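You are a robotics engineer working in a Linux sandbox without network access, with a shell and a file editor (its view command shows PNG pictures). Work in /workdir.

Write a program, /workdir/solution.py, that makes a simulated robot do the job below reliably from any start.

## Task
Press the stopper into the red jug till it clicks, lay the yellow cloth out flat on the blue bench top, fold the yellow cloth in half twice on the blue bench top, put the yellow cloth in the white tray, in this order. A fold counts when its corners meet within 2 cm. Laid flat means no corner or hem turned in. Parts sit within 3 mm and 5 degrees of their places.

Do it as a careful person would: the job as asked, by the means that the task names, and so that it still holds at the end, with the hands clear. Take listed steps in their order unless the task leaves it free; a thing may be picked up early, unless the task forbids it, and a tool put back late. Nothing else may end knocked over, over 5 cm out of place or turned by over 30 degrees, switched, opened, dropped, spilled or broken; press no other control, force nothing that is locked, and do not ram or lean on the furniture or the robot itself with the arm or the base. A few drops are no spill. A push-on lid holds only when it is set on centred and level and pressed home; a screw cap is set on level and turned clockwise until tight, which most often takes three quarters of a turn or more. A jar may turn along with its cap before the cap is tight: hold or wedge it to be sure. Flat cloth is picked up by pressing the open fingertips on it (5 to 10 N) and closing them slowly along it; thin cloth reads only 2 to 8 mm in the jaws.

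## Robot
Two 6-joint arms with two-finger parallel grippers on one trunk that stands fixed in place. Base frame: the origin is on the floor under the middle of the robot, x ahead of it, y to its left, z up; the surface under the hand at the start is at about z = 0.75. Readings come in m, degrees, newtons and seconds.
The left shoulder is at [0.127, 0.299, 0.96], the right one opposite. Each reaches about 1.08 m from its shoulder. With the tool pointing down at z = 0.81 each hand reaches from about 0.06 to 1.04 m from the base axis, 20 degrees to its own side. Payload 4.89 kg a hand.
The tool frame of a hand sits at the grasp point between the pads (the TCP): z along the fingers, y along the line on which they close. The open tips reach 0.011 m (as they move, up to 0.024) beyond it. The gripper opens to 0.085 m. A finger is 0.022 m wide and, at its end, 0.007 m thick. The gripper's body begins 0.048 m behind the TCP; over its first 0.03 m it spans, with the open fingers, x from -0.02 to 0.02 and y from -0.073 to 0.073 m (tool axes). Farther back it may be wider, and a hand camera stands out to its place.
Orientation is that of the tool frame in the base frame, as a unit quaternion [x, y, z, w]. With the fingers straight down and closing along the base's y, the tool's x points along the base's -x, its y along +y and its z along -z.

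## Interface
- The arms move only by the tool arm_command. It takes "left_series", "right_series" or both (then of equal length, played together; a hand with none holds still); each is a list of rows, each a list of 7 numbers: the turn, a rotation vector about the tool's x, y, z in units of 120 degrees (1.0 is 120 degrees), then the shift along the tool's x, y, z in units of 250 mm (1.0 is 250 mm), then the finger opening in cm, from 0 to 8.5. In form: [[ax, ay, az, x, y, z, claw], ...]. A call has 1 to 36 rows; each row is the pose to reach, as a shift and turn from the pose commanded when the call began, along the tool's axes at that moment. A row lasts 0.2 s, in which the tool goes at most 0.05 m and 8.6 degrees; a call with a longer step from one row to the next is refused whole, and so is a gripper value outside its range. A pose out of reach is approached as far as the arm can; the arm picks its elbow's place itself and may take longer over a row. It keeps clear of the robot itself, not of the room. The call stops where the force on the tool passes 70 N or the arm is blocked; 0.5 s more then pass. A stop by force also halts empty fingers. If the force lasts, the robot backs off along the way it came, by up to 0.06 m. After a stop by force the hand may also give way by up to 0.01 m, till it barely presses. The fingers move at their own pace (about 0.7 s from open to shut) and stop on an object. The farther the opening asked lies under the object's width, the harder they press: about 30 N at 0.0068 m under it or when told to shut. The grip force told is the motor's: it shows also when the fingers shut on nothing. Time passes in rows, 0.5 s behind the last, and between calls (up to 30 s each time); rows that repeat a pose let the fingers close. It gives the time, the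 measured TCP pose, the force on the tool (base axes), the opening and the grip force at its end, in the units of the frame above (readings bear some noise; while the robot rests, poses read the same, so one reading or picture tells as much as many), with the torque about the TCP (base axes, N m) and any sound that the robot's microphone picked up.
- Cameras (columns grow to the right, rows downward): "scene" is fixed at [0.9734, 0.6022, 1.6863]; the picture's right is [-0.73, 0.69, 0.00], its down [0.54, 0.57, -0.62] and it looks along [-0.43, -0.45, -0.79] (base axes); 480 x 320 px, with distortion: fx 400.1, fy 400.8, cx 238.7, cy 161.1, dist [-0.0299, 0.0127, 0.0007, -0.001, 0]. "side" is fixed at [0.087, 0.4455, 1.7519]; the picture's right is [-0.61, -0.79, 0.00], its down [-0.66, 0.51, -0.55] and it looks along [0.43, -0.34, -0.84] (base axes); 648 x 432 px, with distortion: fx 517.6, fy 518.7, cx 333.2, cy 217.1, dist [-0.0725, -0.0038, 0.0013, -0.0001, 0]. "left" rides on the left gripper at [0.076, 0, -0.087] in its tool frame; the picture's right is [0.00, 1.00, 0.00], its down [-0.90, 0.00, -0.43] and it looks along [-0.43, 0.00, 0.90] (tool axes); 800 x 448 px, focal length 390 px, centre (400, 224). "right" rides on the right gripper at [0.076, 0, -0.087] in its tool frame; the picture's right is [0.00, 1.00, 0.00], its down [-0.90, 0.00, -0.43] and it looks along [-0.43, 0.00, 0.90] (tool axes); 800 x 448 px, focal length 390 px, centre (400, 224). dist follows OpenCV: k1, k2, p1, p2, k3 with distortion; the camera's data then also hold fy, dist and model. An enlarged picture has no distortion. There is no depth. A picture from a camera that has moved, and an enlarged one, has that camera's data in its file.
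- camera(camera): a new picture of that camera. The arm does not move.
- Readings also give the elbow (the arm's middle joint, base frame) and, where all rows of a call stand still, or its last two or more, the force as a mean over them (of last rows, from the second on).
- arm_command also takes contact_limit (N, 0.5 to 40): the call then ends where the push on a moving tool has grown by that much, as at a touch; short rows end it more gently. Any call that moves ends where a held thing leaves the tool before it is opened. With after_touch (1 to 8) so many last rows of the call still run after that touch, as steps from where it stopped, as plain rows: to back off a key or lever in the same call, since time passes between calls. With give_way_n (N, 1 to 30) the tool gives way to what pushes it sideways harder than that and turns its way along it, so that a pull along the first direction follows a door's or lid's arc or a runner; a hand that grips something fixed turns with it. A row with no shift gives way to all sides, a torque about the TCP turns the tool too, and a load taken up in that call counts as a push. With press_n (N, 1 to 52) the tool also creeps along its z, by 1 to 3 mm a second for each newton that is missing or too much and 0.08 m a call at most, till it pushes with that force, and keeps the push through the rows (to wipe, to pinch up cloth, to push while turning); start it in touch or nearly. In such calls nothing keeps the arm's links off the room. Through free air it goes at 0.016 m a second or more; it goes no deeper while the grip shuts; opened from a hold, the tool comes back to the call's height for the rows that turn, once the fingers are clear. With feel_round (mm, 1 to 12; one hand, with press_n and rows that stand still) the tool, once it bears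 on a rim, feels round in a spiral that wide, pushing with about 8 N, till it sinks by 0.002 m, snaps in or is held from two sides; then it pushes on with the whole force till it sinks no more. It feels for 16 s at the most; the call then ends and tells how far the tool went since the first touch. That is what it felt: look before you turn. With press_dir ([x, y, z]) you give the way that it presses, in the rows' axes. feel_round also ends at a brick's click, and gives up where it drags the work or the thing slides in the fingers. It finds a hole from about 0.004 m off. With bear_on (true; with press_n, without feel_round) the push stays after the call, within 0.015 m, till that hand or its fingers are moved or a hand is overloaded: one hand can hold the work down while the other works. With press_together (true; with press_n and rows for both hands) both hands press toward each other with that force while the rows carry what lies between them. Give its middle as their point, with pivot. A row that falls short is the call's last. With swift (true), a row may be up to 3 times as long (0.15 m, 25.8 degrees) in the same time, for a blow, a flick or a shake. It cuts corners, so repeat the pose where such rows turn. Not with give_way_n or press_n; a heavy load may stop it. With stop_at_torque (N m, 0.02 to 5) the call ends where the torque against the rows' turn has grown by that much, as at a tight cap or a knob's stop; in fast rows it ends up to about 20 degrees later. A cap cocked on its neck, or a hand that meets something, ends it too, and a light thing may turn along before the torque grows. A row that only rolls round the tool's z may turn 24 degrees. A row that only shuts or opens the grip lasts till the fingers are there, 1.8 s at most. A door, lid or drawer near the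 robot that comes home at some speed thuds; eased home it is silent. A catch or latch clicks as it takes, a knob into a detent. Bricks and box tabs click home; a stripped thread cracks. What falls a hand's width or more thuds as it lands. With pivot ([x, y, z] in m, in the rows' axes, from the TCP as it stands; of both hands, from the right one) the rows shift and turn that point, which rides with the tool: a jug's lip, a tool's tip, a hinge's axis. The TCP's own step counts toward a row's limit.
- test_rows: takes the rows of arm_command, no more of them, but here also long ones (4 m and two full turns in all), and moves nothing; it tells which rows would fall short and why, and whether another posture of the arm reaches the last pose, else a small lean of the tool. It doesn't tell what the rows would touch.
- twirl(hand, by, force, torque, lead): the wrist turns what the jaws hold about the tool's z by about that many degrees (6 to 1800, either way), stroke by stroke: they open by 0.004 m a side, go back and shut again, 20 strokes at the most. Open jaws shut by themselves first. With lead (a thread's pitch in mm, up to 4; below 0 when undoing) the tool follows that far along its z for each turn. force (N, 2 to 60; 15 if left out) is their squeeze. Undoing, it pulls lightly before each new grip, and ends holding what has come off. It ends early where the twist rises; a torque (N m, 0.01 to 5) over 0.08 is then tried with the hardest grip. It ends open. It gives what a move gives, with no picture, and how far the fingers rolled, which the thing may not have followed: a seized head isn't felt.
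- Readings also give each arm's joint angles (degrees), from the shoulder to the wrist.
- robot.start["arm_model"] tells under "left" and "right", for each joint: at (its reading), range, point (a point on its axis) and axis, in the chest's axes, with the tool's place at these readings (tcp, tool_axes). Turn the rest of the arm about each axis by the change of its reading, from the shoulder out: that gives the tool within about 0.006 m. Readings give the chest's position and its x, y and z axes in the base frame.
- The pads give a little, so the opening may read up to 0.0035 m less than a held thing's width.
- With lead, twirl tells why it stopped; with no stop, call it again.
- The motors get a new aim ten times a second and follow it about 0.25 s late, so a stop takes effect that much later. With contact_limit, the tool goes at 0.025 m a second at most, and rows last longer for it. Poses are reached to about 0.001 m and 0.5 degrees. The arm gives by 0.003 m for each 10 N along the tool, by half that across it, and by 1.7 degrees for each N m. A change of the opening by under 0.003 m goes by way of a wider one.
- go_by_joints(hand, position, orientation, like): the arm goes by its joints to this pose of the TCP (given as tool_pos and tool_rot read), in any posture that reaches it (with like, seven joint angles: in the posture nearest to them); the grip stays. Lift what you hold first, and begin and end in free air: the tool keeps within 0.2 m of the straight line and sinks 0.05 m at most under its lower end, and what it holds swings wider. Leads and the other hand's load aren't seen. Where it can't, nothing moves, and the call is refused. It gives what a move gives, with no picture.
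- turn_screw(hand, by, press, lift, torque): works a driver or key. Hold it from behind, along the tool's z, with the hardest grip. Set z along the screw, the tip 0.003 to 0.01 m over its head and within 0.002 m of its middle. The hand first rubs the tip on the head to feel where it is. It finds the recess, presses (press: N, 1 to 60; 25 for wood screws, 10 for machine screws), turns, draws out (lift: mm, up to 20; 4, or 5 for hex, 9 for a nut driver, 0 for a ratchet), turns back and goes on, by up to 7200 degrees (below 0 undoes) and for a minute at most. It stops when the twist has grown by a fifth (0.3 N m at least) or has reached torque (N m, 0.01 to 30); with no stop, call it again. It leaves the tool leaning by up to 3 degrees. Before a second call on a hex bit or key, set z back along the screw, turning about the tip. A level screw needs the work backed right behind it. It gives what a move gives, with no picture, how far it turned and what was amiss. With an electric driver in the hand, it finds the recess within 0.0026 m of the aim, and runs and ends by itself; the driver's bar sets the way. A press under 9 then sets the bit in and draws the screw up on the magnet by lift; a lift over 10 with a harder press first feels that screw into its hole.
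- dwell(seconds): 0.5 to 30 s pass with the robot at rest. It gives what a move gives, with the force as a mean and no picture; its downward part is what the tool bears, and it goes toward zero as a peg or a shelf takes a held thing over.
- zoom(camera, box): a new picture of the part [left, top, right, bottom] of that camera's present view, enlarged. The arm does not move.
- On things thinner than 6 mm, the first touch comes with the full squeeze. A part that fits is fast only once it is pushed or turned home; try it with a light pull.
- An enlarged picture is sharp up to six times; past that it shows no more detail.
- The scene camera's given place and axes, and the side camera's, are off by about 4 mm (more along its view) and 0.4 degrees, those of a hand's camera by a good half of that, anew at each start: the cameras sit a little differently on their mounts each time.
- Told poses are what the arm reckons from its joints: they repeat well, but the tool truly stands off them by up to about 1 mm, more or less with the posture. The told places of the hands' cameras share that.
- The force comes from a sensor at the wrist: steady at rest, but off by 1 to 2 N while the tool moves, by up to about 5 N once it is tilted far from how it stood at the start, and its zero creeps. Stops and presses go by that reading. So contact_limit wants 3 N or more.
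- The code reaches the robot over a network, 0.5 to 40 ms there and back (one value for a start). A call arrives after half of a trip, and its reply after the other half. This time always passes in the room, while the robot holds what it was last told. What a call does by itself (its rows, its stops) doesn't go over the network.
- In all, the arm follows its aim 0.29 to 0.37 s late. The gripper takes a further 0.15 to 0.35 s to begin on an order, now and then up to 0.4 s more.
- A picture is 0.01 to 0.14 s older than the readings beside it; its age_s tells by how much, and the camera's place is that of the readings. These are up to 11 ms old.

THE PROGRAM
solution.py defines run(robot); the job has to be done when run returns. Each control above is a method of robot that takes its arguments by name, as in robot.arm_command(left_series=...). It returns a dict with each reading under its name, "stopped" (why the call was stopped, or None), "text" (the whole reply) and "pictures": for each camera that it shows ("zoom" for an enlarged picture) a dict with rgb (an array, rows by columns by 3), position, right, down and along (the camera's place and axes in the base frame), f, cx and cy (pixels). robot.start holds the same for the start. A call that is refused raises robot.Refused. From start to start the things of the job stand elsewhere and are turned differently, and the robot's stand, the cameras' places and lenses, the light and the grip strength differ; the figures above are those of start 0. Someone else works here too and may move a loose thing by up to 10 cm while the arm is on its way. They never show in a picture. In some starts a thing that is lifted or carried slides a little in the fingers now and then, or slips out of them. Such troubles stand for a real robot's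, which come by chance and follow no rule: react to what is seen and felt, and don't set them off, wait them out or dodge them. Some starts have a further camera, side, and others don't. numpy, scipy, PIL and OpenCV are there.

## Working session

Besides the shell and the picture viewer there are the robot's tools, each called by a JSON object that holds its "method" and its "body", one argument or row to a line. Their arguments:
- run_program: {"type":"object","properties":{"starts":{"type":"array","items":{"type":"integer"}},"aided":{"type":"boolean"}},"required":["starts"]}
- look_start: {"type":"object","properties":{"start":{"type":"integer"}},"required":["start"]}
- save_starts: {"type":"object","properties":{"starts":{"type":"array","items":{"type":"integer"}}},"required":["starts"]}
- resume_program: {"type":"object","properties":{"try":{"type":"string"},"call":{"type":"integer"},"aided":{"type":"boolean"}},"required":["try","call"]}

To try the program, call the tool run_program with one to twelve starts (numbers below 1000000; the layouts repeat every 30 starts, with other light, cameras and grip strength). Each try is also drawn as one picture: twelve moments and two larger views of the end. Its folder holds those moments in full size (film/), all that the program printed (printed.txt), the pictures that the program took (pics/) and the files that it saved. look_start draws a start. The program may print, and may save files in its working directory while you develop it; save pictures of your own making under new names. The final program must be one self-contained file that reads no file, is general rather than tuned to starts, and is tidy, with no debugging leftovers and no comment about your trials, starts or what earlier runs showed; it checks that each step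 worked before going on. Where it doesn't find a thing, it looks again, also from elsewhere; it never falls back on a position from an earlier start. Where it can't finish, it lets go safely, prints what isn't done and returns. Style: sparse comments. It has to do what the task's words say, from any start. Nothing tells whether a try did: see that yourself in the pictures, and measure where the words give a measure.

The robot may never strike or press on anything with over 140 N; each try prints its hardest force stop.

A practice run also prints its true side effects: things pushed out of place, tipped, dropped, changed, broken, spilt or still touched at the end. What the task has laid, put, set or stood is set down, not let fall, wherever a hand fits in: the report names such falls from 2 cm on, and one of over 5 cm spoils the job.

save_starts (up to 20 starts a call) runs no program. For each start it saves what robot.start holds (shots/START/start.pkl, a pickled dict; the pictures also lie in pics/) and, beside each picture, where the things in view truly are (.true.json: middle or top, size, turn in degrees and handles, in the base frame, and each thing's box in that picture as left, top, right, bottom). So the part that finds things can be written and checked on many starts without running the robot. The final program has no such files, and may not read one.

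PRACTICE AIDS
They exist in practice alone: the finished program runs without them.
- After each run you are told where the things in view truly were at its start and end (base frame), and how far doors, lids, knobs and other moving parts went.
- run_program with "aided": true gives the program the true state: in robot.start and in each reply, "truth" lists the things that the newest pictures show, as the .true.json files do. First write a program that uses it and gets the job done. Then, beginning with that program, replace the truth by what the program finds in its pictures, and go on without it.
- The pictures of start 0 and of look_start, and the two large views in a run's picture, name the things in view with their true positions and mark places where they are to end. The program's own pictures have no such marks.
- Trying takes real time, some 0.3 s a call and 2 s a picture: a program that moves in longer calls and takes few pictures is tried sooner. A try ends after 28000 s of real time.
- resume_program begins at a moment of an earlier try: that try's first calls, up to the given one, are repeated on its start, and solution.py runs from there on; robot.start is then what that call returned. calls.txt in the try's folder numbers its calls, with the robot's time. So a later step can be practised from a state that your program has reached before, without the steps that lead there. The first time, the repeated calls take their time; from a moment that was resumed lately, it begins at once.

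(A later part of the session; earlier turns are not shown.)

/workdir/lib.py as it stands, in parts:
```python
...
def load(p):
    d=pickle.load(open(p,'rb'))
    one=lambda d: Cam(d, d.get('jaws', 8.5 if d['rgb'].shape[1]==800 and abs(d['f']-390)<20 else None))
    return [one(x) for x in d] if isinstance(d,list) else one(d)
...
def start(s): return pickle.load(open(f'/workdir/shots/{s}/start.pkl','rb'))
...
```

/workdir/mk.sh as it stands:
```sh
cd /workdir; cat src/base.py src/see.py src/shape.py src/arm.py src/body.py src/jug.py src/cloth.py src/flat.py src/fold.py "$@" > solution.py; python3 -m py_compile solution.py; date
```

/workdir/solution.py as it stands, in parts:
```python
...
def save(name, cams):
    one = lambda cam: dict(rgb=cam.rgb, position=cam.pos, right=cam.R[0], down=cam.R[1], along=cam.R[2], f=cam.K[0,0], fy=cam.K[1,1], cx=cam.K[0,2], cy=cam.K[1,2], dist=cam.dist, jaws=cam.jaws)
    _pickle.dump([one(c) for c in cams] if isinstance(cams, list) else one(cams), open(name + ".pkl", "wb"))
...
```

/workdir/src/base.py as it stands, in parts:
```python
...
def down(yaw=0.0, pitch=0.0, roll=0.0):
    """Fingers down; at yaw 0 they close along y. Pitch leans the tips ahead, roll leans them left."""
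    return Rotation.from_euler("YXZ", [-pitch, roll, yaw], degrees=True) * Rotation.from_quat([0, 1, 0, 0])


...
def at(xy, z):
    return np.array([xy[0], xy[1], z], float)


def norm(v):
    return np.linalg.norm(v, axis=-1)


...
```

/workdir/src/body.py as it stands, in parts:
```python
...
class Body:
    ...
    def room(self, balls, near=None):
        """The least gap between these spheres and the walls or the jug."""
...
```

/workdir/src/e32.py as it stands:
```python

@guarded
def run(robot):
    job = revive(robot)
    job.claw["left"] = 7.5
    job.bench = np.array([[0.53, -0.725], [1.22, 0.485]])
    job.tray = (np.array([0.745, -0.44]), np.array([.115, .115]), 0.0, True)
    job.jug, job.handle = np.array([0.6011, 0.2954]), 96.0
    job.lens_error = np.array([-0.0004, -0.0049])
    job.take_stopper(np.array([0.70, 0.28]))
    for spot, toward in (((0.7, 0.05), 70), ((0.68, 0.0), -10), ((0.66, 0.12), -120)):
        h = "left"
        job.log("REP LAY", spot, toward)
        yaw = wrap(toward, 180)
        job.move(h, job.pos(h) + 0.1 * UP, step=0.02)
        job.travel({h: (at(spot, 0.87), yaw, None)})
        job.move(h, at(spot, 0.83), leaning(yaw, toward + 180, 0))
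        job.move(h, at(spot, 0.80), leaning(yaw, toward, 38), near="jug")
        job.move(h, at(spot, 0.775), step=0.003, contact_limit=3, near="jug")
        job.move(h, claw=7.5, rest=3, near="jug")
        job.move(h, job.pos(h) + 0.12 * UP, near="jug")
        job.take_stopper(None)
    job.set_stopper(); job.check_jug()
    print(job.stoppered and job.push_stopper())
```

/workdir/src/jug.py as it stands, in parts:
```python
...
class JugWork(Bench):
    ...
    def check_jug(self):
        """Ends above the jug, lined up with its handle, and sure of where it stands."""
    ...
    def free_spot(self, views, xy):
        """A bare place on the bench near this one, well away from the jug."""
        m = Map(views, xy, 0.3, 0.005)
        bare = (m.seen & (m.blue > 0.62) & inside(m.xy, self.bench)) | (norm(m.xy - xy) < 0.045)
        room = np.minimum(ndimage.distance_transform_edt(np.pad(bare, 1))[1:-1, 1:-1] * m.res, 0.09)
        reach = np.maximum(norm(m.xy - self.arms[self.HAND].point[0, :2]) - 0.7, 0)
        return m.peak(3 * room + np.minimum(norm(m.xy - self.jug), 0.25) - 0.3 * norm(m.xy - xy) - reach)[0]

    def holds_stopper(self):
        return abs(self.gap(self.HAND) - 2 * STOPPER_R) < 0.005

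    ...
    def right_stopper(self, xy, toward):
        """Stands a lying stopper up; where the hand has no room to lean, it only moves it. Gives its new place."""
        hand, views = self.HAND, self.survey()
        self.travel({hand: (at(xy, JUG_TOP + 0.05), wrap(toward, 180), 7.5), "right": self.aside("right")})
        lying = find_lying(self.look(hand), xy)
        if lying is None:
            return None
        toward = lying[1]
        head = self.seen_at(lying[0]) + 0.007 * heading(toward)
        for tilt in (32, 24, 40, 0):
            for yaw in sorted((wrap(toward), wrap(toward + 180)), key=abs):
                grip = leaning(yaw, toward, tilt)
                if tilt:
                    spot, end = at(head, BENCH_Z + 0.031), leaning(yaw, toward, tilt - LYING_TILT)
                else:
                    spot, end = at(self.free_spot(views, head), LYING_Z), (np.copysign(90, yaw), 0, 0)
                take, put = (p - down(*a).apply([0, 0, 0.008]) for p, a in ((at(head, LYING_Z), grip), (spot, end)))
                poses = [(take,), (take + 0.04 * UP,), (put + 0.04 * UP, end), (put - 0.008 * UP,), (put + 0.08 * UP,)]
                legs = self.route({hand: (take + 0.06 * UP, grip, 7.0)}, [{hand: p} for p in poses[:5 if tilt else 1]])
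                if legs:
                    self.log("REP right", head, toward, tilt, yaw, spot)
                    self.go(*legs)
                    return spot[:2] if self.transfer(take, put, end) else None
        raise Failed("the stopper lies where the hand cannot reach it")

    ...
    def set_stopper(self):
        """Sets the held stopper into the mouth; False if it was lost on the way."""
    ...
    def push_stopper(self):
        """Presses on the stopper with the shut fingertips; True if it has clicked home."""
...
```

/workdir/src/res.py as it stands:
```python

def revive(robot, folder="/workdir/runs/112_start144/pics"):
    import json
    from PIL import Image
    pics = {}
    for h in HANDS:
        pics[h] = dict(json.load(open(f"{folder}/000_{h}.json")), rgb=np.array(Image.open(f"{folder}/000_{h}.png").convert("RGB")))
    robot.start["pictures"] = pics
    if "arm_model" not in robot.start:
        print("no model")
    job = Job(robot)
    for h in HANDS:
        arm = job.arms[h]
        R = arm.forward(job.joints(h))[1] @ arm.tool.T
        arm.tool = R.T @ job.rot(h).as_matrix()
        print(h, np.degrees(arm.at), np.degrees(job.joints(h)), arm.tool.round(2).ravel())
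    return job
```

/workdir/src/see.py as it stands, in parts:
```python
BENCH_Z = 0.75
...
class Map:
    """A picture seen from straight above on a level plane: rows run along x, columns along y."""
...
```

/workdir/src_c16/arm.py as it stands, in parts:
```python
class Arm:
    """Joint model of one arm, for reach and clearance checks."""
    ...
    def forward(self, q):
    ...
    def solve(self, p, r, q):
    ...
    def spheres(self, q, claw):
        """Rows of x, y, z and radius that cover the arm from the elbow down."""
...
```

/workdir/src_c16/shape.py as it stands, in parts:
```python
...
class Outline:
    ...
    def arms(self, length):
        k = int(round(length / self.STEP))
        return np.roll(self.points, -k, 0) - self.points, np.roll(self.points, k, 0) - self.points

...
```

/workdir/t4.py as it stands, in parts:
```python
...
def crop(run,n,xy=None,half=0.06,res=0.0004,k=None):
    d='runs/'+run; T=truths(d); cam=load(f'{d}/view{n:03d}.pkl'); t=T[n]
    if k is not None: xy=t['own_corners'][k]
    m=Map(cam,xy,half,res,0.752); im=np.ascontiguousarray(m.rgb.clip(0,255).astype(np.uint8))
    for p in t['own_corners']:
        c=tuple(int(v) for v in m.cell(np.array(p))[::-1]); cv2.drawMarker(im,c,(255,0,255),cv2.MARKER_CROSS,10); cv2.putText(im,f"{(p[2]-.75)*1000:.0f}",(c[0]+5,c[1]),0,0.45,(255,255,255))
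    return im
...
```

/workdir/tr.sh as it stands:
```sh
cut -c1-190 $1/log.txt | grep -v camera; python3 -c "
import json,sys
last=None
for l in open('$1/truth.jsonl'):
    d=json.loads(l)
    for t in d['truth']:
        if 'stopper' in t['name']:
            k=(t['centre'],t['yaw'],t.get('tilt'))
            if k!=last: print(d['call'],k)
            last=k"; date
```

```bash
cd /workdir && grep -n "leant" runs/118_start144/log.txt | cut -c1-300; grep -rl "leant" runs/*/log.txt | tail; cat src/base.py src/see.py src/arm.py > /tmp/lib2.py; python3 - <<'E'
import sys,pickle,glob; sys.path.insert(0,'/tmp')
from lib2 import *
np.set_printoptions(precision=3,suppress=True,linewidth=150)
st=pickle.load(open(glob.glob('/workdir/shots/24/start.pkl')[0],'rb'))
arm=Arm(st,'left')
for p,a in (((.6251,.0811,.7828),(89,0,-32)),((.6251,.0732,.79),(89,0,31)),((.7006,.052,.7826),(68,-12,-30))):
    q=arm.at.copy(); q[5]=q[0]-np.radians(a[0])
    q=arm.solve(np.array(p),down(*a),q); print(np.degrees(q)); print(arm.forward(q)[2]); 
    b=arm.spheres(q,7.0); print('jug', (np.hypot(norm(b[:,:2]-[.6,.3]),np.maximum(b[:,2]-.88,0))-.037-b[:,3]).min(), 'cam-forearm',(norm(b[:8,:3]-b[16,:3])-b[:8,3]-b[16,3]).min())
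E
```

```text
26:      c24 t71.4 {'contact_limit': 5} l:8 p[0.6251 0.0811 0.7828] a[ 89.  -0. -32.] f[1.7 0.9 0. ] g0.0704 0.0 ['the left forearm leant on something, up to 4 N']
27:      c25 t73.6 {} l:1 p[0.6254 0.0812 0.7829] a[ 89.  -0. -32.] f[1.7 1.1 3. ] g0.0476 39.9 ['the left forearm leant on something, up to 9 N']
28:      c26 t75.7 {} l:7 p[0.6245 0.0806 0.8211] a[ 89.  -0. -32.] f[ 1.3  0.9 -0.4] g0.0476 39.7 ['the left forearm leant on something, up to 4 N']
runs/011_start0/log.txt
runs/012_start0/log.txt
runs/018_start0/log.txt
runs/118_start144/log.txt
[  7.563  37.441 106.679 148.856  58.249  97.922]
[[0.06  0.42  0.96 ]
 [0.042 0.283 0.96 ]
 [0.315 0.379 1.297]
 [0.543 0.349 0.98 ]
 [0.526 0.223 0.98 ]
 [0.625 0.156 0.903]]
jug 0.03272472216221347 cam-forearm 0.23130475906522477
[ 29.316  46.451  78.883 108.855 116.63  122.287]
[[ 0.06   0.42   0.96 ]
 [-0.008  0.3    0.96 ]
 [ 0.325  0.263  1.253]
 [ 0.604  0.106  1.026]
 [ 0.542 -0.004  1.026]
 [ 0.625  0.     0.912]]
jug 0.15061338290364926 cam-forearm 0.17008278929842283
[  9.204  47.359  82.025 122.76   58.471  78.554]
[[0.06  0.42  0.96 ]
 [0.038 0.284 0.96 ]
 [0.368 0.363 1.248]
 [0.667 0.314 0.999]
 [0.646 0.189 0.999]
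 [0.726 0.123 0.903]]
jug 0.04517863979262506 cam-forearm 0.222448847438484
```

View /workdir/runs/118_start144/film.png

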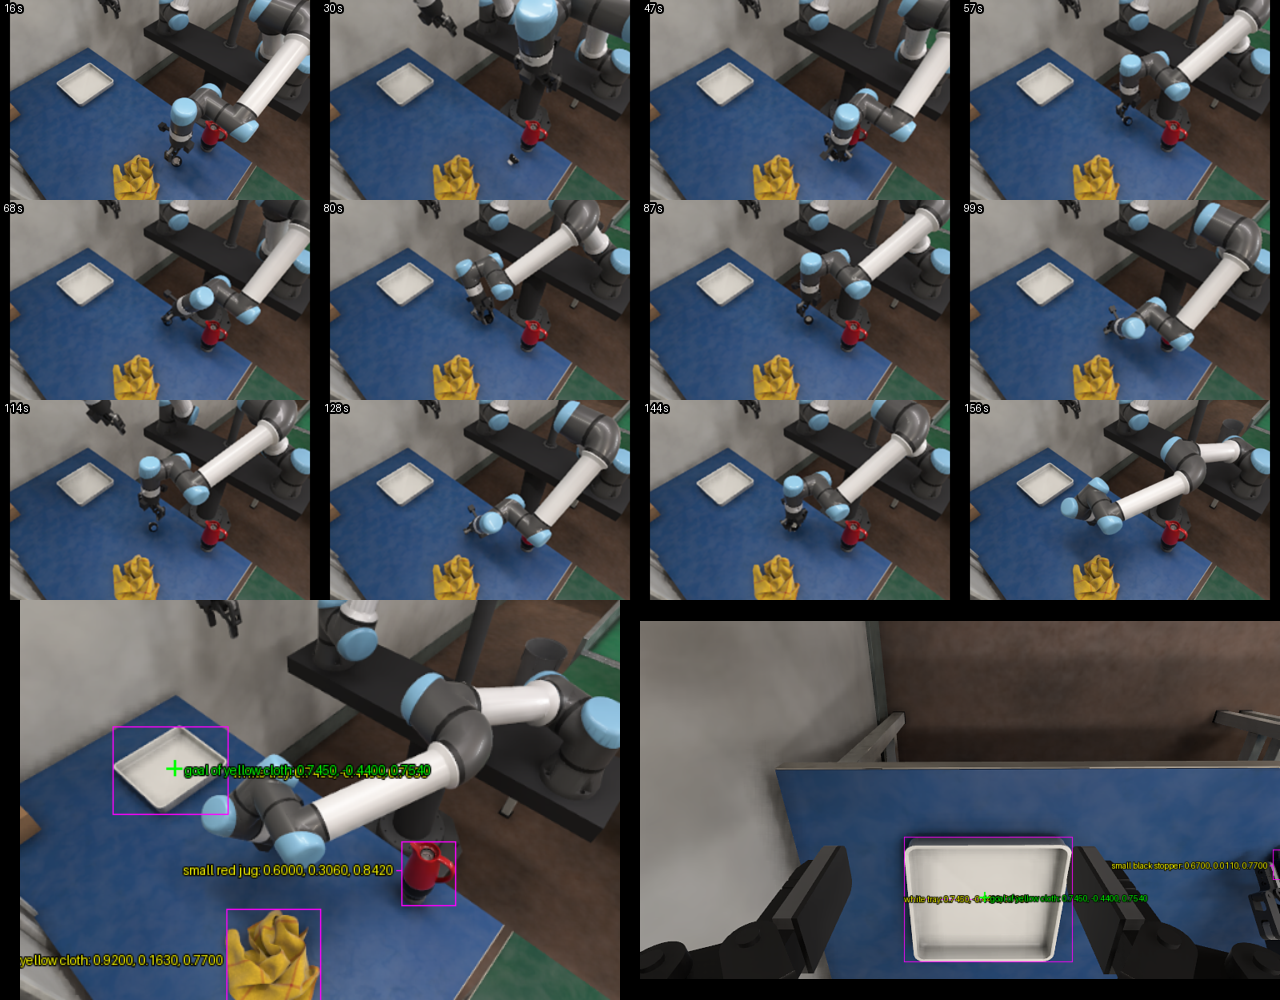

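```bash
cd /workdir && python3 - <<'E'
s=open('src/jug.py').read()
s=s.replace("m = Map(views, xy, 0.3, 0.005)","m = Map(views, xy, 0.4, 0.005)")
s=s.replace("np.minimum(norm(m.xy - self.jug), 0.25)","np.minimum(norm(m.xy - self.jug), 0.34)")
s=s.replace('''    def holds_stopper(self):''','''    def may_lean(self, p, a):
        """A leaning hand brings the forearm and the camera low, so it needs more room."""
        q = self.solve(self.HAND, p, a)
        if q is None:
            return False
        balls = self.arms[self.HAND].spheres(q, 7.0)[:-6]
        return self.room(balls) > 0.03 and (balls[:, 2] - balls[:, 3]).min() > BENCH_Z + 0.015

    def holds_stopper(self):''',1)
s=s.replace("for tilt in (32, 24, 40, 0):","for tilt in (32, 24, 40, 16, 0):")
s=s.replace('''                poses = [(take,),''','''                if tilt and not (self.may_lean(take, grip) and self.may_lean(put, end)):
                    continue
                poses = [(take,),''',1)
open('src/jug.py','w').write(s)
s=open('src/e32.py').read()
s=s[:s.index("    for spot")]+'''    job.set_stopper(); job.check_jug()
    print(job.stoppered and job.push_stopper())
'''
open('src/e32.py','w').write(s)
E
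sh mk.sh src/dbg.py src/res.py src/e32.py
for d in runs/*; do s=${d##*start}; l=$((s%30)); r=${d#runs/}; r=${r%%_*}; if [ $r -ge 85 ] && [ -f $d/calls.txt ]; then case $l in 24|26|27|28|29|0|1) echo L$l $d $(tail -1 $d/calls.txt);; esac; fi; done | sort
```

```text
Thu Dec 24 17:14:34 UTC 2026
L0 runs/101_start90 836 1619.9 s arm_command
L0 runs/102_start90 118 212.5 s zoom
L0 runs/103_start90 121 214.7 s zoom
L0 runs/105_start90 111 208.3 s arm_command
L1 runs/091_start61 21 19.9 s arm_command
L1 runs/095_start61 232 411.1 s arm_command
L1 runs/109_start1 1 1.6 s arm_command
L1 runs/110_start1 6 19.1 s arm_command
L24 runs/095_start84 339 706.2 s arm_command
L24 runs/112_start144 49 82.9 s arm_command
L24 runs/113_start144 10 17.4 s arm_command
L24 runs/114_start144 23 31.0 s camera
L24 runs/115_start144 24 42.8 s arm_command
L24 runs/116_start144 16 26.0 s camera
L24 runs/117_start144 39 76.5 s arm_command
L24 runs/118_start144 88 155.9 s arm_command
L29 runs/095_start59 204 370.8 s arm_command
```

{"method": "resume_program", "body": {
  "try": "112_start144",
  "call": 13,
  "aided": true
}}

```text
start 144: the program ran to its end; ended at 131 s after 48 calls; force stops 0; side effects: none; picture: runs/119_start144/film.png
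truly, at the start (base frame, m): small red jug middle [0.6, 0.306, 0.842], turned -81.0 degrees; small black stopper middle [0.761, 0.243, 0.77], turned 82.0 degrees; yellow cloth middle [0.92, 0.163, 0.77], its own corners [[0.827, 0.172, 0.764], [0.917, 0.072, 0.751], [0.946, 0.047, 0.757], [0.944, 0.283, 0.751]], 27% lying open; blue bench top top [0.875, -0.12, 0.75], turned -90.0 degrees; tray top [0.745, -0.44, 0.754], turned -90.0 degrees
truly, at the end (base frame, m): small red jug middle [0.599, 0.306, 0.842], turned -81.0 degrees; small black stopper middle [0.601, 0.295, 0.931], turned 11.0 degrees; yellow cloth middle [0.92, 0.163, 0.77], its own corners [[0.827, 0.172, 0.764], [0.917, 0.072, 0.751], [0.946, 0.047, 0.757], [0.944, 0.283, 0.751]], 27% lying open; blue bench top top [0.875, -0.12, 0.75], turned -90.0 degrees; tray top [0.745, -0.44, 0.754], turned -90.0 degrees; white tray middle [0.745, -0.44, 0.766], turned -90.0 degrees
left [  5.39   3.37  99.65 103.1   90.01   5.39] [  3.5  38.2  79.5 117.7  90.2  93.2] [-1.  0.  0.  0.  1. -0. -0. -0. -1.]
right [ 16.19   7.77  94.15 102.03  89.96  16.19] [-27.9 -14.3 114.7 100.7  90.  -27.9] [-1.    0.    0.01  0.    1.   -0.   -0.01 -0.   -1.  ]
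True
```

```bash
cd /workdir && grep -c leant runs/119_start144/log.txt; sh tr.sh runs/119_start144 | cut -c1-130; python3 tidy.py; wc -l solution.py; python3 -m pyflakes solution.py; diff tidy_c16.py solution.py; grep -nE "self\.log|REP|\.why|pickle|open\(" solution.py
```

```text
0
      c1 t24.7 {} l:9 p[0.6996 0.2804 0.8699] a[135.   0.  -0.] f[ 0.4 -0.1 -0.4] g0.0752 0.0 
      c3 t29.8 {} l:21 p[0.6416 0.2688 1.2001] a[  0. -22.  -0.] f[-0.1  0.7  0.1] g0.0752 0.1 r:21 p[ 0.6405 -0.1397  1.1987] a[ 
      c6 t33.0 {} l:12 p[0.7051 0.2938 1.0003] a[-13.  -0.  -0.] f[-0.5  0.1  0.5] g0.0752 0.0 r:12 p[ 0.4583 -0.4797  1.0607] a[-
[33.0 13s c7] REP right [0.6974 0.2897] 174.8783949749306 0 174.8783949749306 [ 0.6174 -0.0253  0.775 ]
      c8 t39.6 {} l:28 p[0.6977 0.2906 0.8431] a[175.   0.   1.] f[-0.2  0.1  0.3] g0.0704 0.1 
      c9 t42.7 {'contact_limit': 5} l:8 p[0.6981 0.2892 0.7829] a[175.   0.   1.] f[-0.1  0.   0. ] g0.0704 0.0 
      c10 t44.2 {} l:1 p[0.6976 0.2887 0.783 ] a[175.   0.   1.] f[ 0.2 -0.4  0.9] g0.048 32.8 
      c11 t46.5 {} l:8 p[0.6975 0.2901 0.8228] a[175.  -0.   0.] f[-0.1 -0.5 -0.3] g0.048 32.6 
      c12 t50.2 {} l:15 p[ 0.6166 -0.0252  0.8226] a[90.  0.  0.] f[-0.1 -0.1 -0.2] g0.048 32.8 
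      c13 t51.5 {} l:3 p[ 0.6173 -0.0257  0.7945] a[90.  0.  0.] f[ 0.2 -0.4  0.2] g0.048 32.5 
      c14 t53.3 {'contact_limit': 3} l:7 p[ 0.6177 -0.0255  0.7833] a[90.  0.  0.] f[-0.1  0.1  1.5] g0.048 32.6 ["stopped in row 
      c15 t56.6 {} l:9 p[ 0.6181 -0.0255  0.8635] a[90.  0.  0.] f[-0.1 -0.2 -0.1] g0.07 0.0 
      c16 t57.9 {} l:3 p[ 0.6173 -0.0245  0.87  ] a[90. -0. -0.] f[ 0.7 -0.4 -0.7] g0.0752 0.0 
      c18 t61.8 {} l:15 p[0.6407 0.2681 1.2008] a[  0. -22.   0.] f[-0.4  0.2 -0.2] g0.0752 0.1 r:15 p[ 0.6399 -0.1397  1.2004] a[
      c21 t65.7 {} l:15 p[ 0.6201 -0.0299  1.0017] a[90. -0.  0.] f[0.2 0.  0.1] g0.0752 0.0 r:15 p[ 0.4596 -0.4804  1.0591] a[ 0.
[65.7 46s c22] REP right [ 0.6164 -0.0238] 89.290970138699 16 -90.70902986130102 [ 0.6164 -0.0238  0.781 ]
      c23 t71.9 {} l:27 p[ 0.6165 -0.0217  0.8423] a[-91.  -0. -16.] f[1.2 0.4 0.3] g0.07 0.1 
      c24 t75.0 {'contact_limit': 5} l:8 p[ 0.6165 -0.0219  0.7829] a[-91.  -0. -16.] f[1.2 0.1 0.1] g0.07 0.0 
      c25 t77.2 {} l:1 p[ 0.6165 -0.0219  0.783 ] a[-91.  -0. -16.] f[0.9 0.5 0.1] g0.0476 39.9 
      c26 t79.3 {} l:7 p[ 0.6163 -0.0217  0.8224] a[-91.  -0. -16.] f[ 0.9  0.2 -0.6] g0.0476 40.7 
      c27 t82.0 {} l:10 p[ 0.6164 -0.0295  0.8272] a[-91.   1.  47.] f[-2.4  0.   1.1] g0.0468 38.6 
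      c28 t83.3 {} l:3 p[ 0.6163 -0.0292  0.7976] a[-91.   1.  47.] f[-2.1  0.2  1.3] g0.0468 39.1 
      c29 t84.9 {'contact_limit': 3} l:7 p[ 0.6164 -0.0293  0.7897] a[-91.   1.  47.] f[-2.2 -0.3  2.3] g0.0468 38.8 ["stopped in 
      c30 t88.0 {} l:9 p[ 0.6168 -0.0295  0.87  ] a[-91.   1.  47.] f[-2.4 -0.3  0.8] g0.0708 0.2 
      c31 t90.6 {} l:9 p[ 0.616  -0.0244  0.8698] a[-90.  -0.   0.] f[-0.1  0.3  0.2] g0.0756 0.1 
      c33 t92.1 {} l:4 p[ 0.6167 -0.0222  0.7919] a[-90.  -0.   0.] f[-0.1  0.1 -0.2] g0.0756 0.2 
      c34 t94.3 {} l:1 p[ 0.6167 -0.0222  0.7919] a[-90.  -0.   0.] f[0.1 0.3 0.2] g0.0472 40.2 
      c35 t96.2 {} l:6 p[ 0.6173 -0.0216  1.0348] a[-90.  -0.   0.] f[ 0.3 -0.6 -1. ] g0.0472 41.0 
      c36 t98.7 {} l:9 p[0.6023 0.2957 1.0339] a[-90.  -0.   1.] f[ 0.  -0.3 -0.1] g0.0472 40.3 
[98.7 75s c37] mouth [-0.0001 -0.0006]
      c38 t100.1 {} l:3 p[0.6011 0.294  0.9775] a[-90.  -0.   0.] f[ 0.   0.1 -0.1] g0.0472 40.9 
      c39 t102.2 {'contact_limit': 4} l:14 p[0.6015 0.2937 0.9623] a[-90.   0.   0.] f[ 0.9 -0.7 -0.5] g0.0472 41.3 ['heard: snap'
[102.2 78s c39] touch 0.007399999999999962
      c40 t119.5 {'press_n': 8, 'feel_round': 4} l:3 p[0.6015 0.2941 0.9621] a[-91.   0.   0.] f[0.8 1.1 5.7] g0.0472 41.2 ['the l
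      c41 t121.4 {} l:1 p[0.6014 0.2943 0.9619] a[-91.   0.   0.] f[ 0.4 -0.1 -0.5] g0.0648 0.0 
      c42 t122.5 {} l:2 p[0.601  0.2939 1.0266] a[-90.  -0.   0.] f[-0.5 -0.3 -0.8] g0.0648 0.1 
      c43 t123.8 {} l:3 p[0.6009 0.2953 1.0304] a[-84.   0.   0.] f[-0.3 -0.6 -0.2] g0.0848 0.1 r:3 p[ 0.4597 -0.4801  1.06  ] a[ 
[123.8 98s c44] neck None [0.597  0.2938] 0.9911168217658997
      c45 t126.3 {} l:4 p[0.6019 0.2931 0.9948] a[-84.   0.   0.] f[ 0.1 -0.1 -0.4] g0.0 27.5 
      c46 t128.3 {'contact_limit': 4} l:7 p[0.6028 0.2937 0.9753] a[-84.  -0.   0.] f[-0.5  0.6  1.3] g0.0 30.8 ["stopped in row 7
      c47 t130.0 {'press_n': 25} l:5 p[0.6029 0.2936 0.9752] a[-84.   0.   0.] f[-1.5  0.4 24.2] g0.0 30.8 
[130.0 103s c47] top 0.9752 True
      c48 t131.1 {} l:2 p[0.6016 0.2942 1.0187] a[-84.   0.   0.] f[ 0.2  0.  -0.6] g0.0 27.7 
1 ([0.705, 0.288, 0.77], 84.0, 63)
10 ([0.705, 0.287, 0.769], 84.0, 63)
11 ([0.705, 0.289, 0.809], 84.0, 63)
12 ([0.615, -0.033, 0.808], -1.0, 63)
13 ([0.616, -0.033, 0.781], -1.0, 63)
14 ([0.617, -0.033, 0.769], -1.0, 63)
25 ([0.615, -0.033, 0.769], 0.0, 63)
26 ([0.615, -0.033, 0.809], 0.0, 63)
27 ([0.616, -0.023, 0.808], 10.0, 4)
28 ([0.616, -0.022, 0.779], 10.0, 4)
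29 ([0.616, -0.022, 0.771], 10.0, 4)
30 ([0.616, -0.021, 0.77], 10.0, 0)
34 ([0.617, -0.021, 0.771], 11.0, 1)
35 ([0.617, -0.021, 1.003], 12.0, 2)
36 ([0.602, 0.296, 1.002], 12.0, 2)
38 ([0.6, 0.295, 0.946], 12.0, 2)
39 ([0.601, 0.294, 0.931], 12.0, 1)
40 ([0.601, 0.294, 0.931], 11.0, 0)
41 ([0.601, 0.295, 0.931], 11.0, 0)
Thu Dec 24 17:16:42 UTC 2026
1687 lines; longest 148
1686 solution.py
30a31,37
> def leaning(yaw, toward, tilt):
>     """The attitude of a hand at this yaw whose wrist leans toward that bearing."""
>     a = angles(Rotation.from_rotvec(tilt * at(heading(toward + 90), 0), degrees=True) * down(yaw))
>     a[0] = yaw + wrap(a[0] - yaw)
>     return a
> 
> 
110a118,119
> LYING_TILT = 63
> LYING_Z = BENCH_Z + 0.025
254a264,286
> def find_lying(cam, near):
>     """For a stopper on its side: the place of its head, and the bearing from its white plug to the head."""
>     m = Map(cam, near, 0.06, 0.001, LYING_Z)
>     top = m.seen & (m.blue > 0.6)
>     if top.sum() < 1000:
>         return None
>     light, blue = np.median(m.light[top]), np.median(m.blue[top])
>     plain = m.seen & (np.maximum(m.red, m.yellow) < 0.2) & ((m.blue < 0.55 * blue) | (m.light < 0.2 * light))
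>     body = largest(opened(ndimage.binary_fill_holes(plain), 7) & (norm(m.xy - near) < 0.045))
>     white = opened(body & (m.rgb.min(-1) > 0.7 * light), 4)
>     dark = largest(opened(body & (m.light < 0.55 * light), 5))
>     if not 600 < dark.sum() < 2400:
>         return None
>     hull = cv2.convexHull(np.argwhere(dark)[:, ::-1].astype(np.int32))
>     head = cv2.fillConvexPoly(np.zeros(dark.shape, np.uint8), hull, 1) > 0
>     white = largest(white & ~ndimage.binary_erosion(head, iterations=2))
>     if not 70 < white.sum() < 550 or (white & head).sum() > 0.5 * white.sum():
>         return None
>     head, plug = m.xy[head].mean(0), m.xy[white].mean(0)
>     plug = cam.pos[:2] + (plug - cam.pos[:2]) * (1 + 0.01 / (cam.pos[2] - LYING_Z))
>     return (head, bearing(head - plug)) if 0.016 < norm(head - plug) < 0.034 else None
> 
> 
766c798,859
<         return xy if score > 0.82 and (self.jug is None or norm(xy - self.jug) > 0.05) else None
---
>         sure = score > 0.82 or (score > 0.55 and find_lying(cam, xy) is not None)
>         return xy if sure and (self.jug is None or norm(xy - self.jug) > 0.05) else None
> 
>     def free_spot(self, views, xy):
>         """A bare place on the bench near this one, well away from the jug."""
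>         m = Map(views, xy, 0.4, 0.005)
>         bare = (m.seen & (m.blue > 0.62) & inside(m.xy, self.bench)) | (norm(m.xy - xy) < 0.045)
>         room = np.minimum(ndimage.distance_transform_edt(np.pad(bare, 1))[1:-1, 1:-1] * m.res, 0.09)
>         reach = np.maximum(norm(m.xy - self.arms[self.HAND].point[0, :2]) - 0.7, 0)
>         return m.peak(3 * room + np.minimum(norm(m.xy - self.jug), 0.34) - 0.3 * norm(m.xy - xy) - reach)[0]
> 
>     def may_lean(self, p, a):
>         """A leaning hand brings the forearm and the camera low, so it needs more room."""
>         q = self.solve(self.HAND, p, a)
>         if q is None:
>             return False
>         balls = self.arms[self.HAND].spheres(q, 7.0)[:-6]
>         return self.room(balls) > 0.03 and (balls[:, 2] - balls[:, 3]).min() > BENCH_Z + 0.015
> 
>     def holds_stopper(self):
>         return abs(self.gap(self.HAND) - 2 * STOPPER_R) < 0.005
> 
>     def transfer(self, take, put, end):
>         """Grips the stopper just below the hand and sets it down in a new attitude; False if it was lost."""
>         hand = self.HAND
>         self.move(hand, take, step=0.008, contact_limit=5)
>         self.move(hand, claw=3.8)
>         for step in (lambda: self.move(hand, take + 0.04 * UP, step=0.008, rest=2),
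>                      lambda: self.travel({hand: (put + 0.04 * UP, end, None)}),
>                      lambda: self.move(hand, put + 0.012 * UP, step=0.015, rest=1),
>                      lambda: self.move(hand, put - 0.008 * UP, step=0.003, contact_limit=3)):
>             if self.holds_stopper():
>                 step()
>         held = self.holds_stopper()
>         self.go({hand: (None, None, 7.0), "rows": 5, "ease": True, "rest": 2}, {hand: (self.pos(hand) + 0.08 * UP,)})
>         return held
> 
>     def right_stopper(self, xy, toward):
>         """Stands a lying stopper up; where the hand has no room to lean, it only moves it. Gives its new place."""
>         hand, views = self.HAND, self.survey()
>         self.travel({hand: (at(xy, JUG_TOP + 0.05), wrap(toward, 180), 7.5), "right": self.aside("right")})
>         lying = find_lying(self.look(hand), xy)
>         if lying is None:
>             return None
>         toward = lying[1]
>         head = self.seen_at(lying[0]) + 0.007 * heading(toward)
>         for tilt in (32, 24, 40, 16, 0):
>             for yaw in sorted((wrap(toward), wrap(toward + 180)), key=abs):
>                 grip = leaning(yaw, toward, tilt)
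>                 if tilt:
>                     spot, end = at(head, BENCH_Z + 0.031), leaning(yaw, toward, tilt - LYING_TILT)
>                 else:
>                     spot, end = at(self.free_spot(views, head), LYING_Z), (np.copysign(90, yaw), 0, 0)
>                 take, put = (p - down(*a).apply([0, 0, 0.008]) for p, a in ((at(head, LYING_Z), grip), (spot, end)))
>                 if tilt and not (self.may_lean(take, grip) and self.may_lean(put, end)):
>                     continue
>                 poses = [(take,), (take + 0.04 * UP,), (put + 0.04 * UP, end), (put - 0.008 * UP,), (put + 0.08 * UP,)]
>                 legs = self.route({hand: (take + 0.06 * UP, grip, 7.0)}, [{hand: p} for p in poses[:5 if tilt else 1]])
>                 if legs:
>                     self.go(*legs)
>                     return spot[:2] if self.transfer(take, put, end) else None
>         raise Failed("the stopper lies where the hand cannot reach it")
770c863
<         for _ in range(6):
---
>         for _ in range(12):
776,778c869,873
<             found, score = find_stopper(self.look(hand), xy, 0.12, self.bench)
<             if score < 0.8:
<                 xy = None
---
>             cam = self.look(hand)
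>             found, score = find_stopper(cam, xy, 0.12, self.bench)
>             lying = find_lying(cam, found) if 0.45 < score < 0.85 else None
>             if lying or score < 0.8:
>                 xy = lying and self.right_stopper(*lying)
785c880
<             if abs(self.gap(hand) - 2 * STOPPER_R) < 0.005:
---
>             if self.holds_stopper():
138:            self.rgb[~self.seen] = cv2.remap(smooth, u, v, cv2.INTER_LINEAR, borderMode=cv2.BORDER_REPLICATE)[~self.seen]
python3.13: No module named pyflakes
```

```bash
cd /workdir && cp solution.py tidy_c17.py && python3 -m py_compile solution.py
```

```text
(no output)
```

{"method": "run_program", "body": {
  "starts": [149]
}}

```text
start 149: the program ran to its end; ended at 362 s after 197 calls; force stops 0; side effects: none; picture: runs/120_start149/film.png
truly, at the start (base frame, m): small red jug middle [0.47, 0.369, 0.842], turned -87.0 degrees; small black stopper middle [0.454, 0.496, 0.77], turned -59.0 degrees; yellow cloth middle [0.699, 0.243, 0.77], its own corners [[0.594, 0.238, 0.768], [0.691, 0.151, 0.751], [0.661, 0.18, 0.789], [0.686, 0.344, 0.751]], 24% lying open; blue bench top top [0.725, 0.03, 0.75], turned -90.0 degrees; tray top [0.595, -0.29, 0.754], turned -90.0 degrees; white tray middle [0.595, -0.29, 0.766], turned -90.0 degrees
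truly, at the end (base frame, m): small red jug middle [0.47, 0.367, 0.842], turned -87.0 degrees; small black stopper middle [0.471, 0.355, 0.931], turned -55.0 degrees; yellow cloth middle [0.594, -0.293, 0.757], its own corners [[0.51, -0.218, 0.756], [0.51, -0.214, 0.755], [0.514, -0.225, 0.755], [0.511, -0.218, 0.759]], 26% lying open; blue bench top top [0.725, 0.03, 0.75], turned -90.0 degrees; tray top [0.595, -0.29, 0.754], turned -90.0 degrees; white tray middle [0.595, -0.29, 0.766], turned -90.0 degrees
Done.
```

```bash
cd /workdir && cmp solution.py tidy_c17.py && python3 -c "
from PIL import Image
import glob
n=['111_start137','111_start138','111_start139','111_start140','111_start141','112_start142','112_start143','112_start145']
W=Image.new('RGB',(1920,1200))
for i,k in enumerate(n):
    W.paste(Image.open(f'runs/{k}/film.png').convert('RGB').crop((0,600,1280,1000)).resize((960,300)),((i%2)*960,(i//2)*300))
W.save('/tmp/ends.png')"
```

```text
(no output)
```

View /workdir/runs/120_start149/film.png

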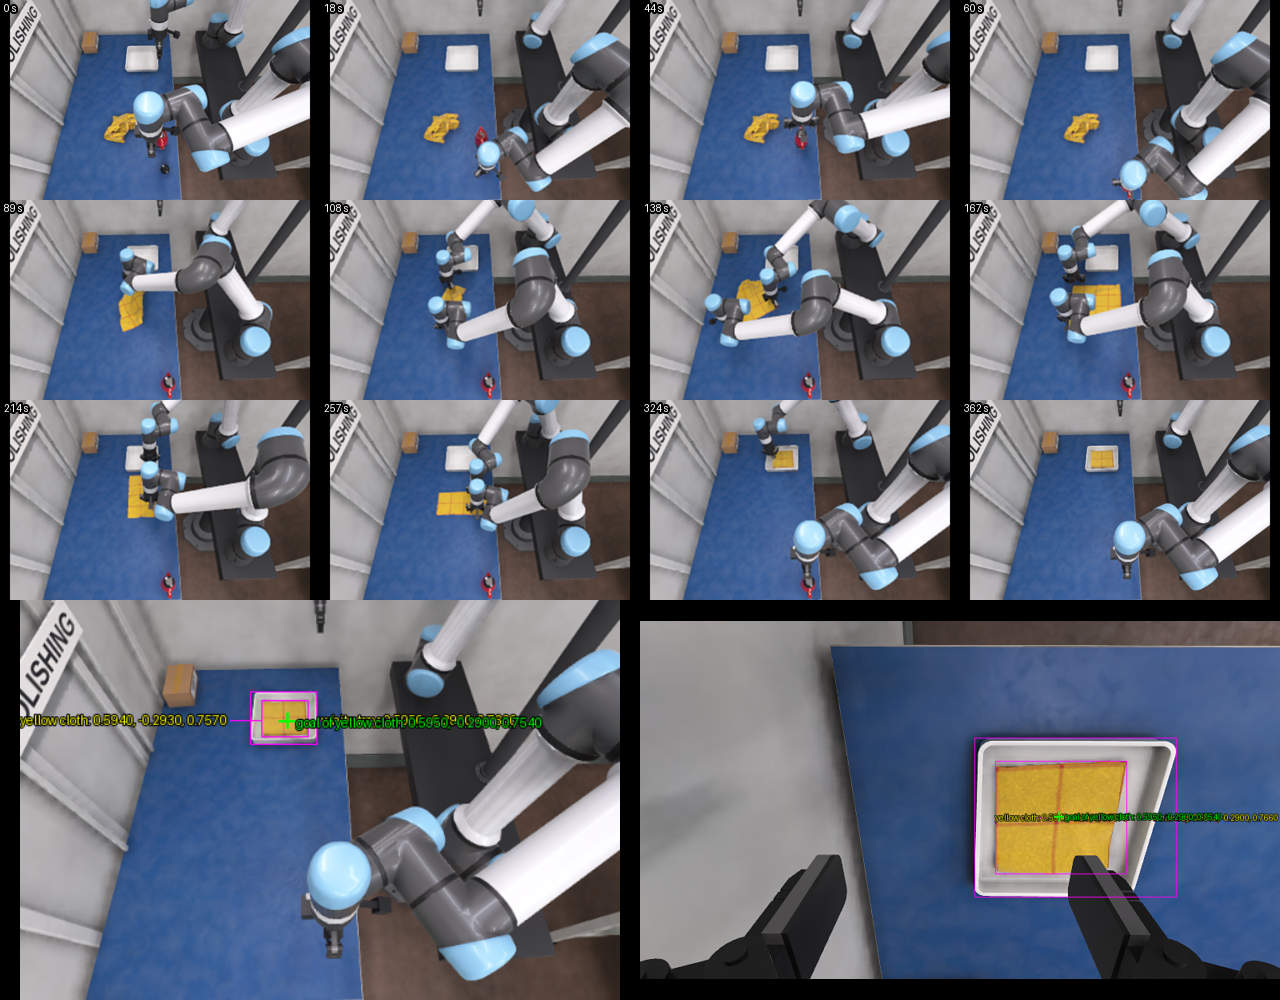

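View /tmp/ends.png

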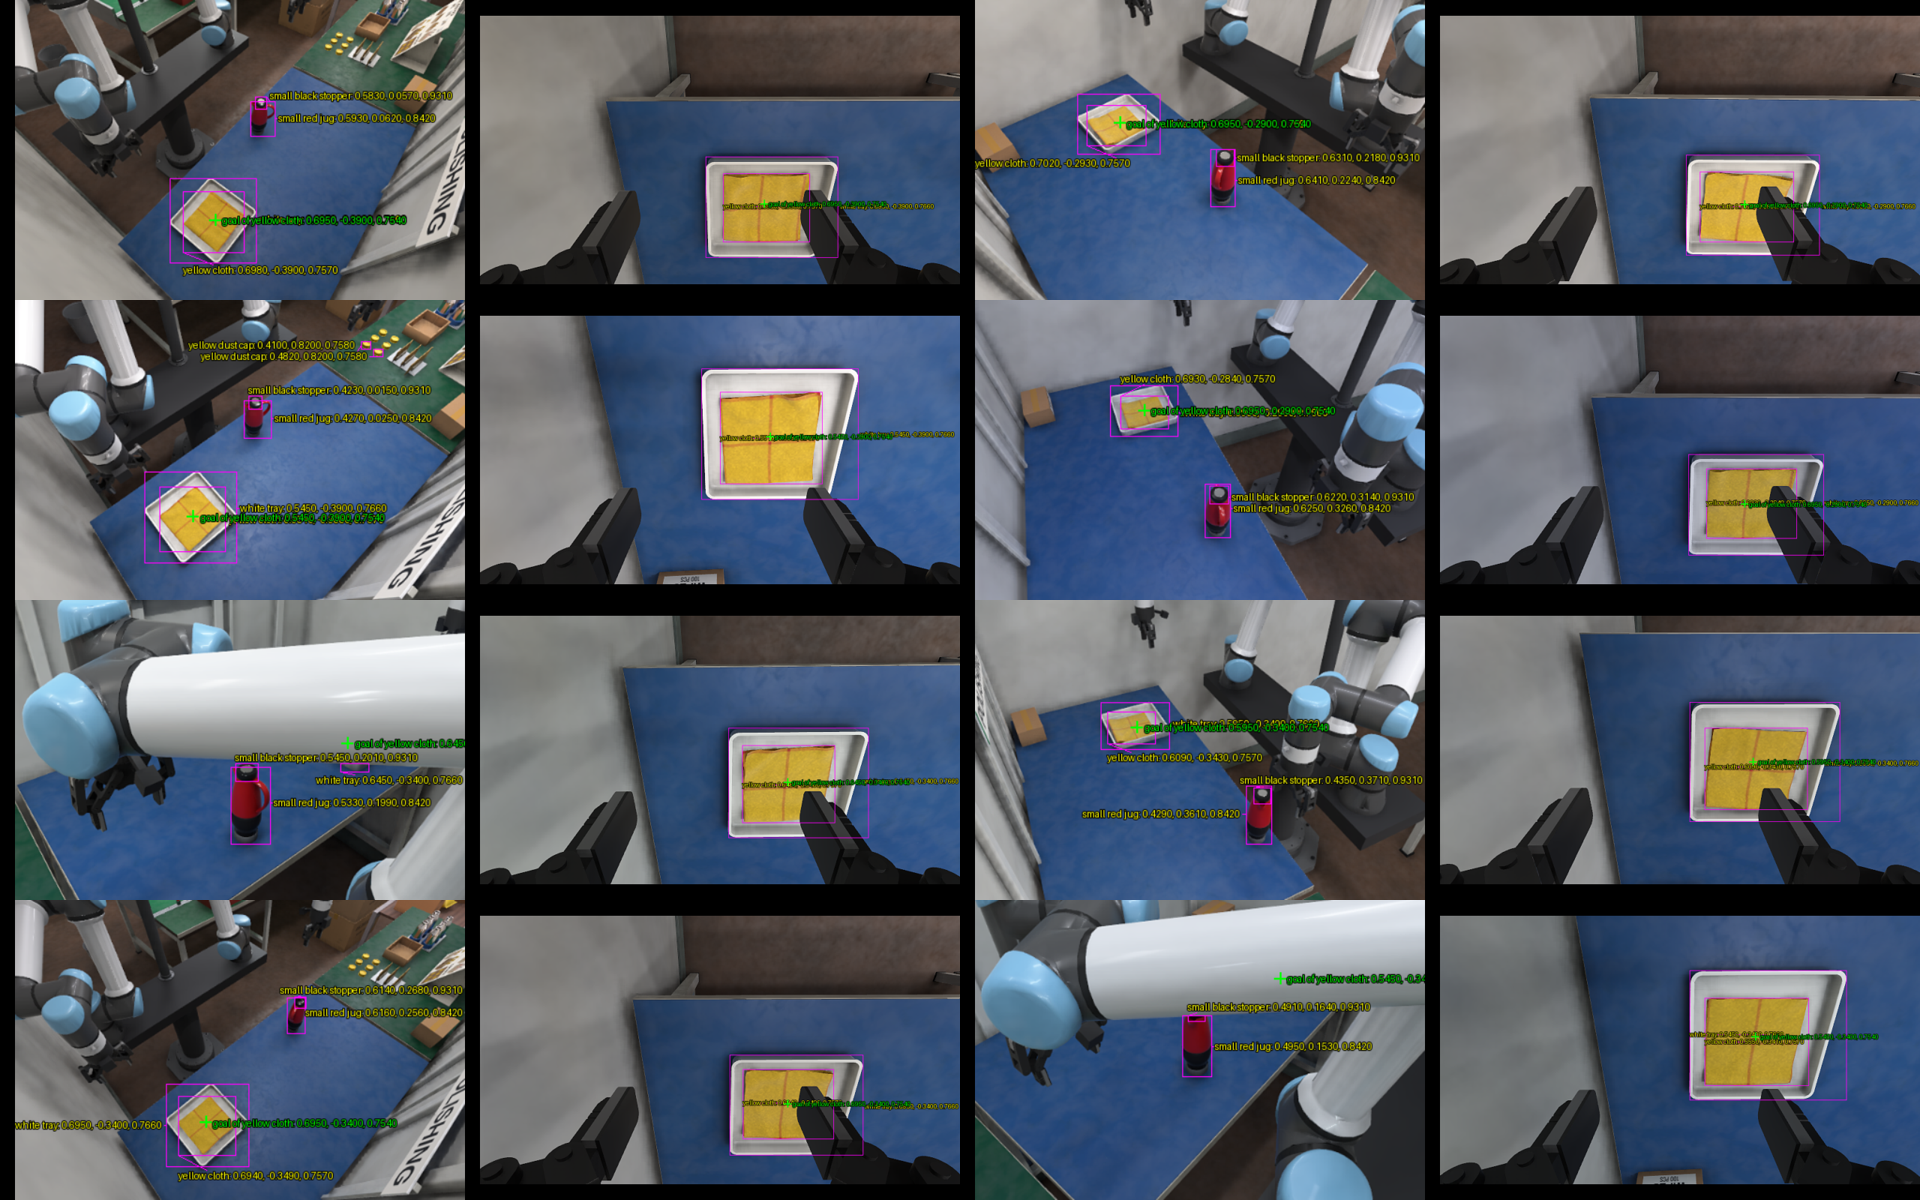

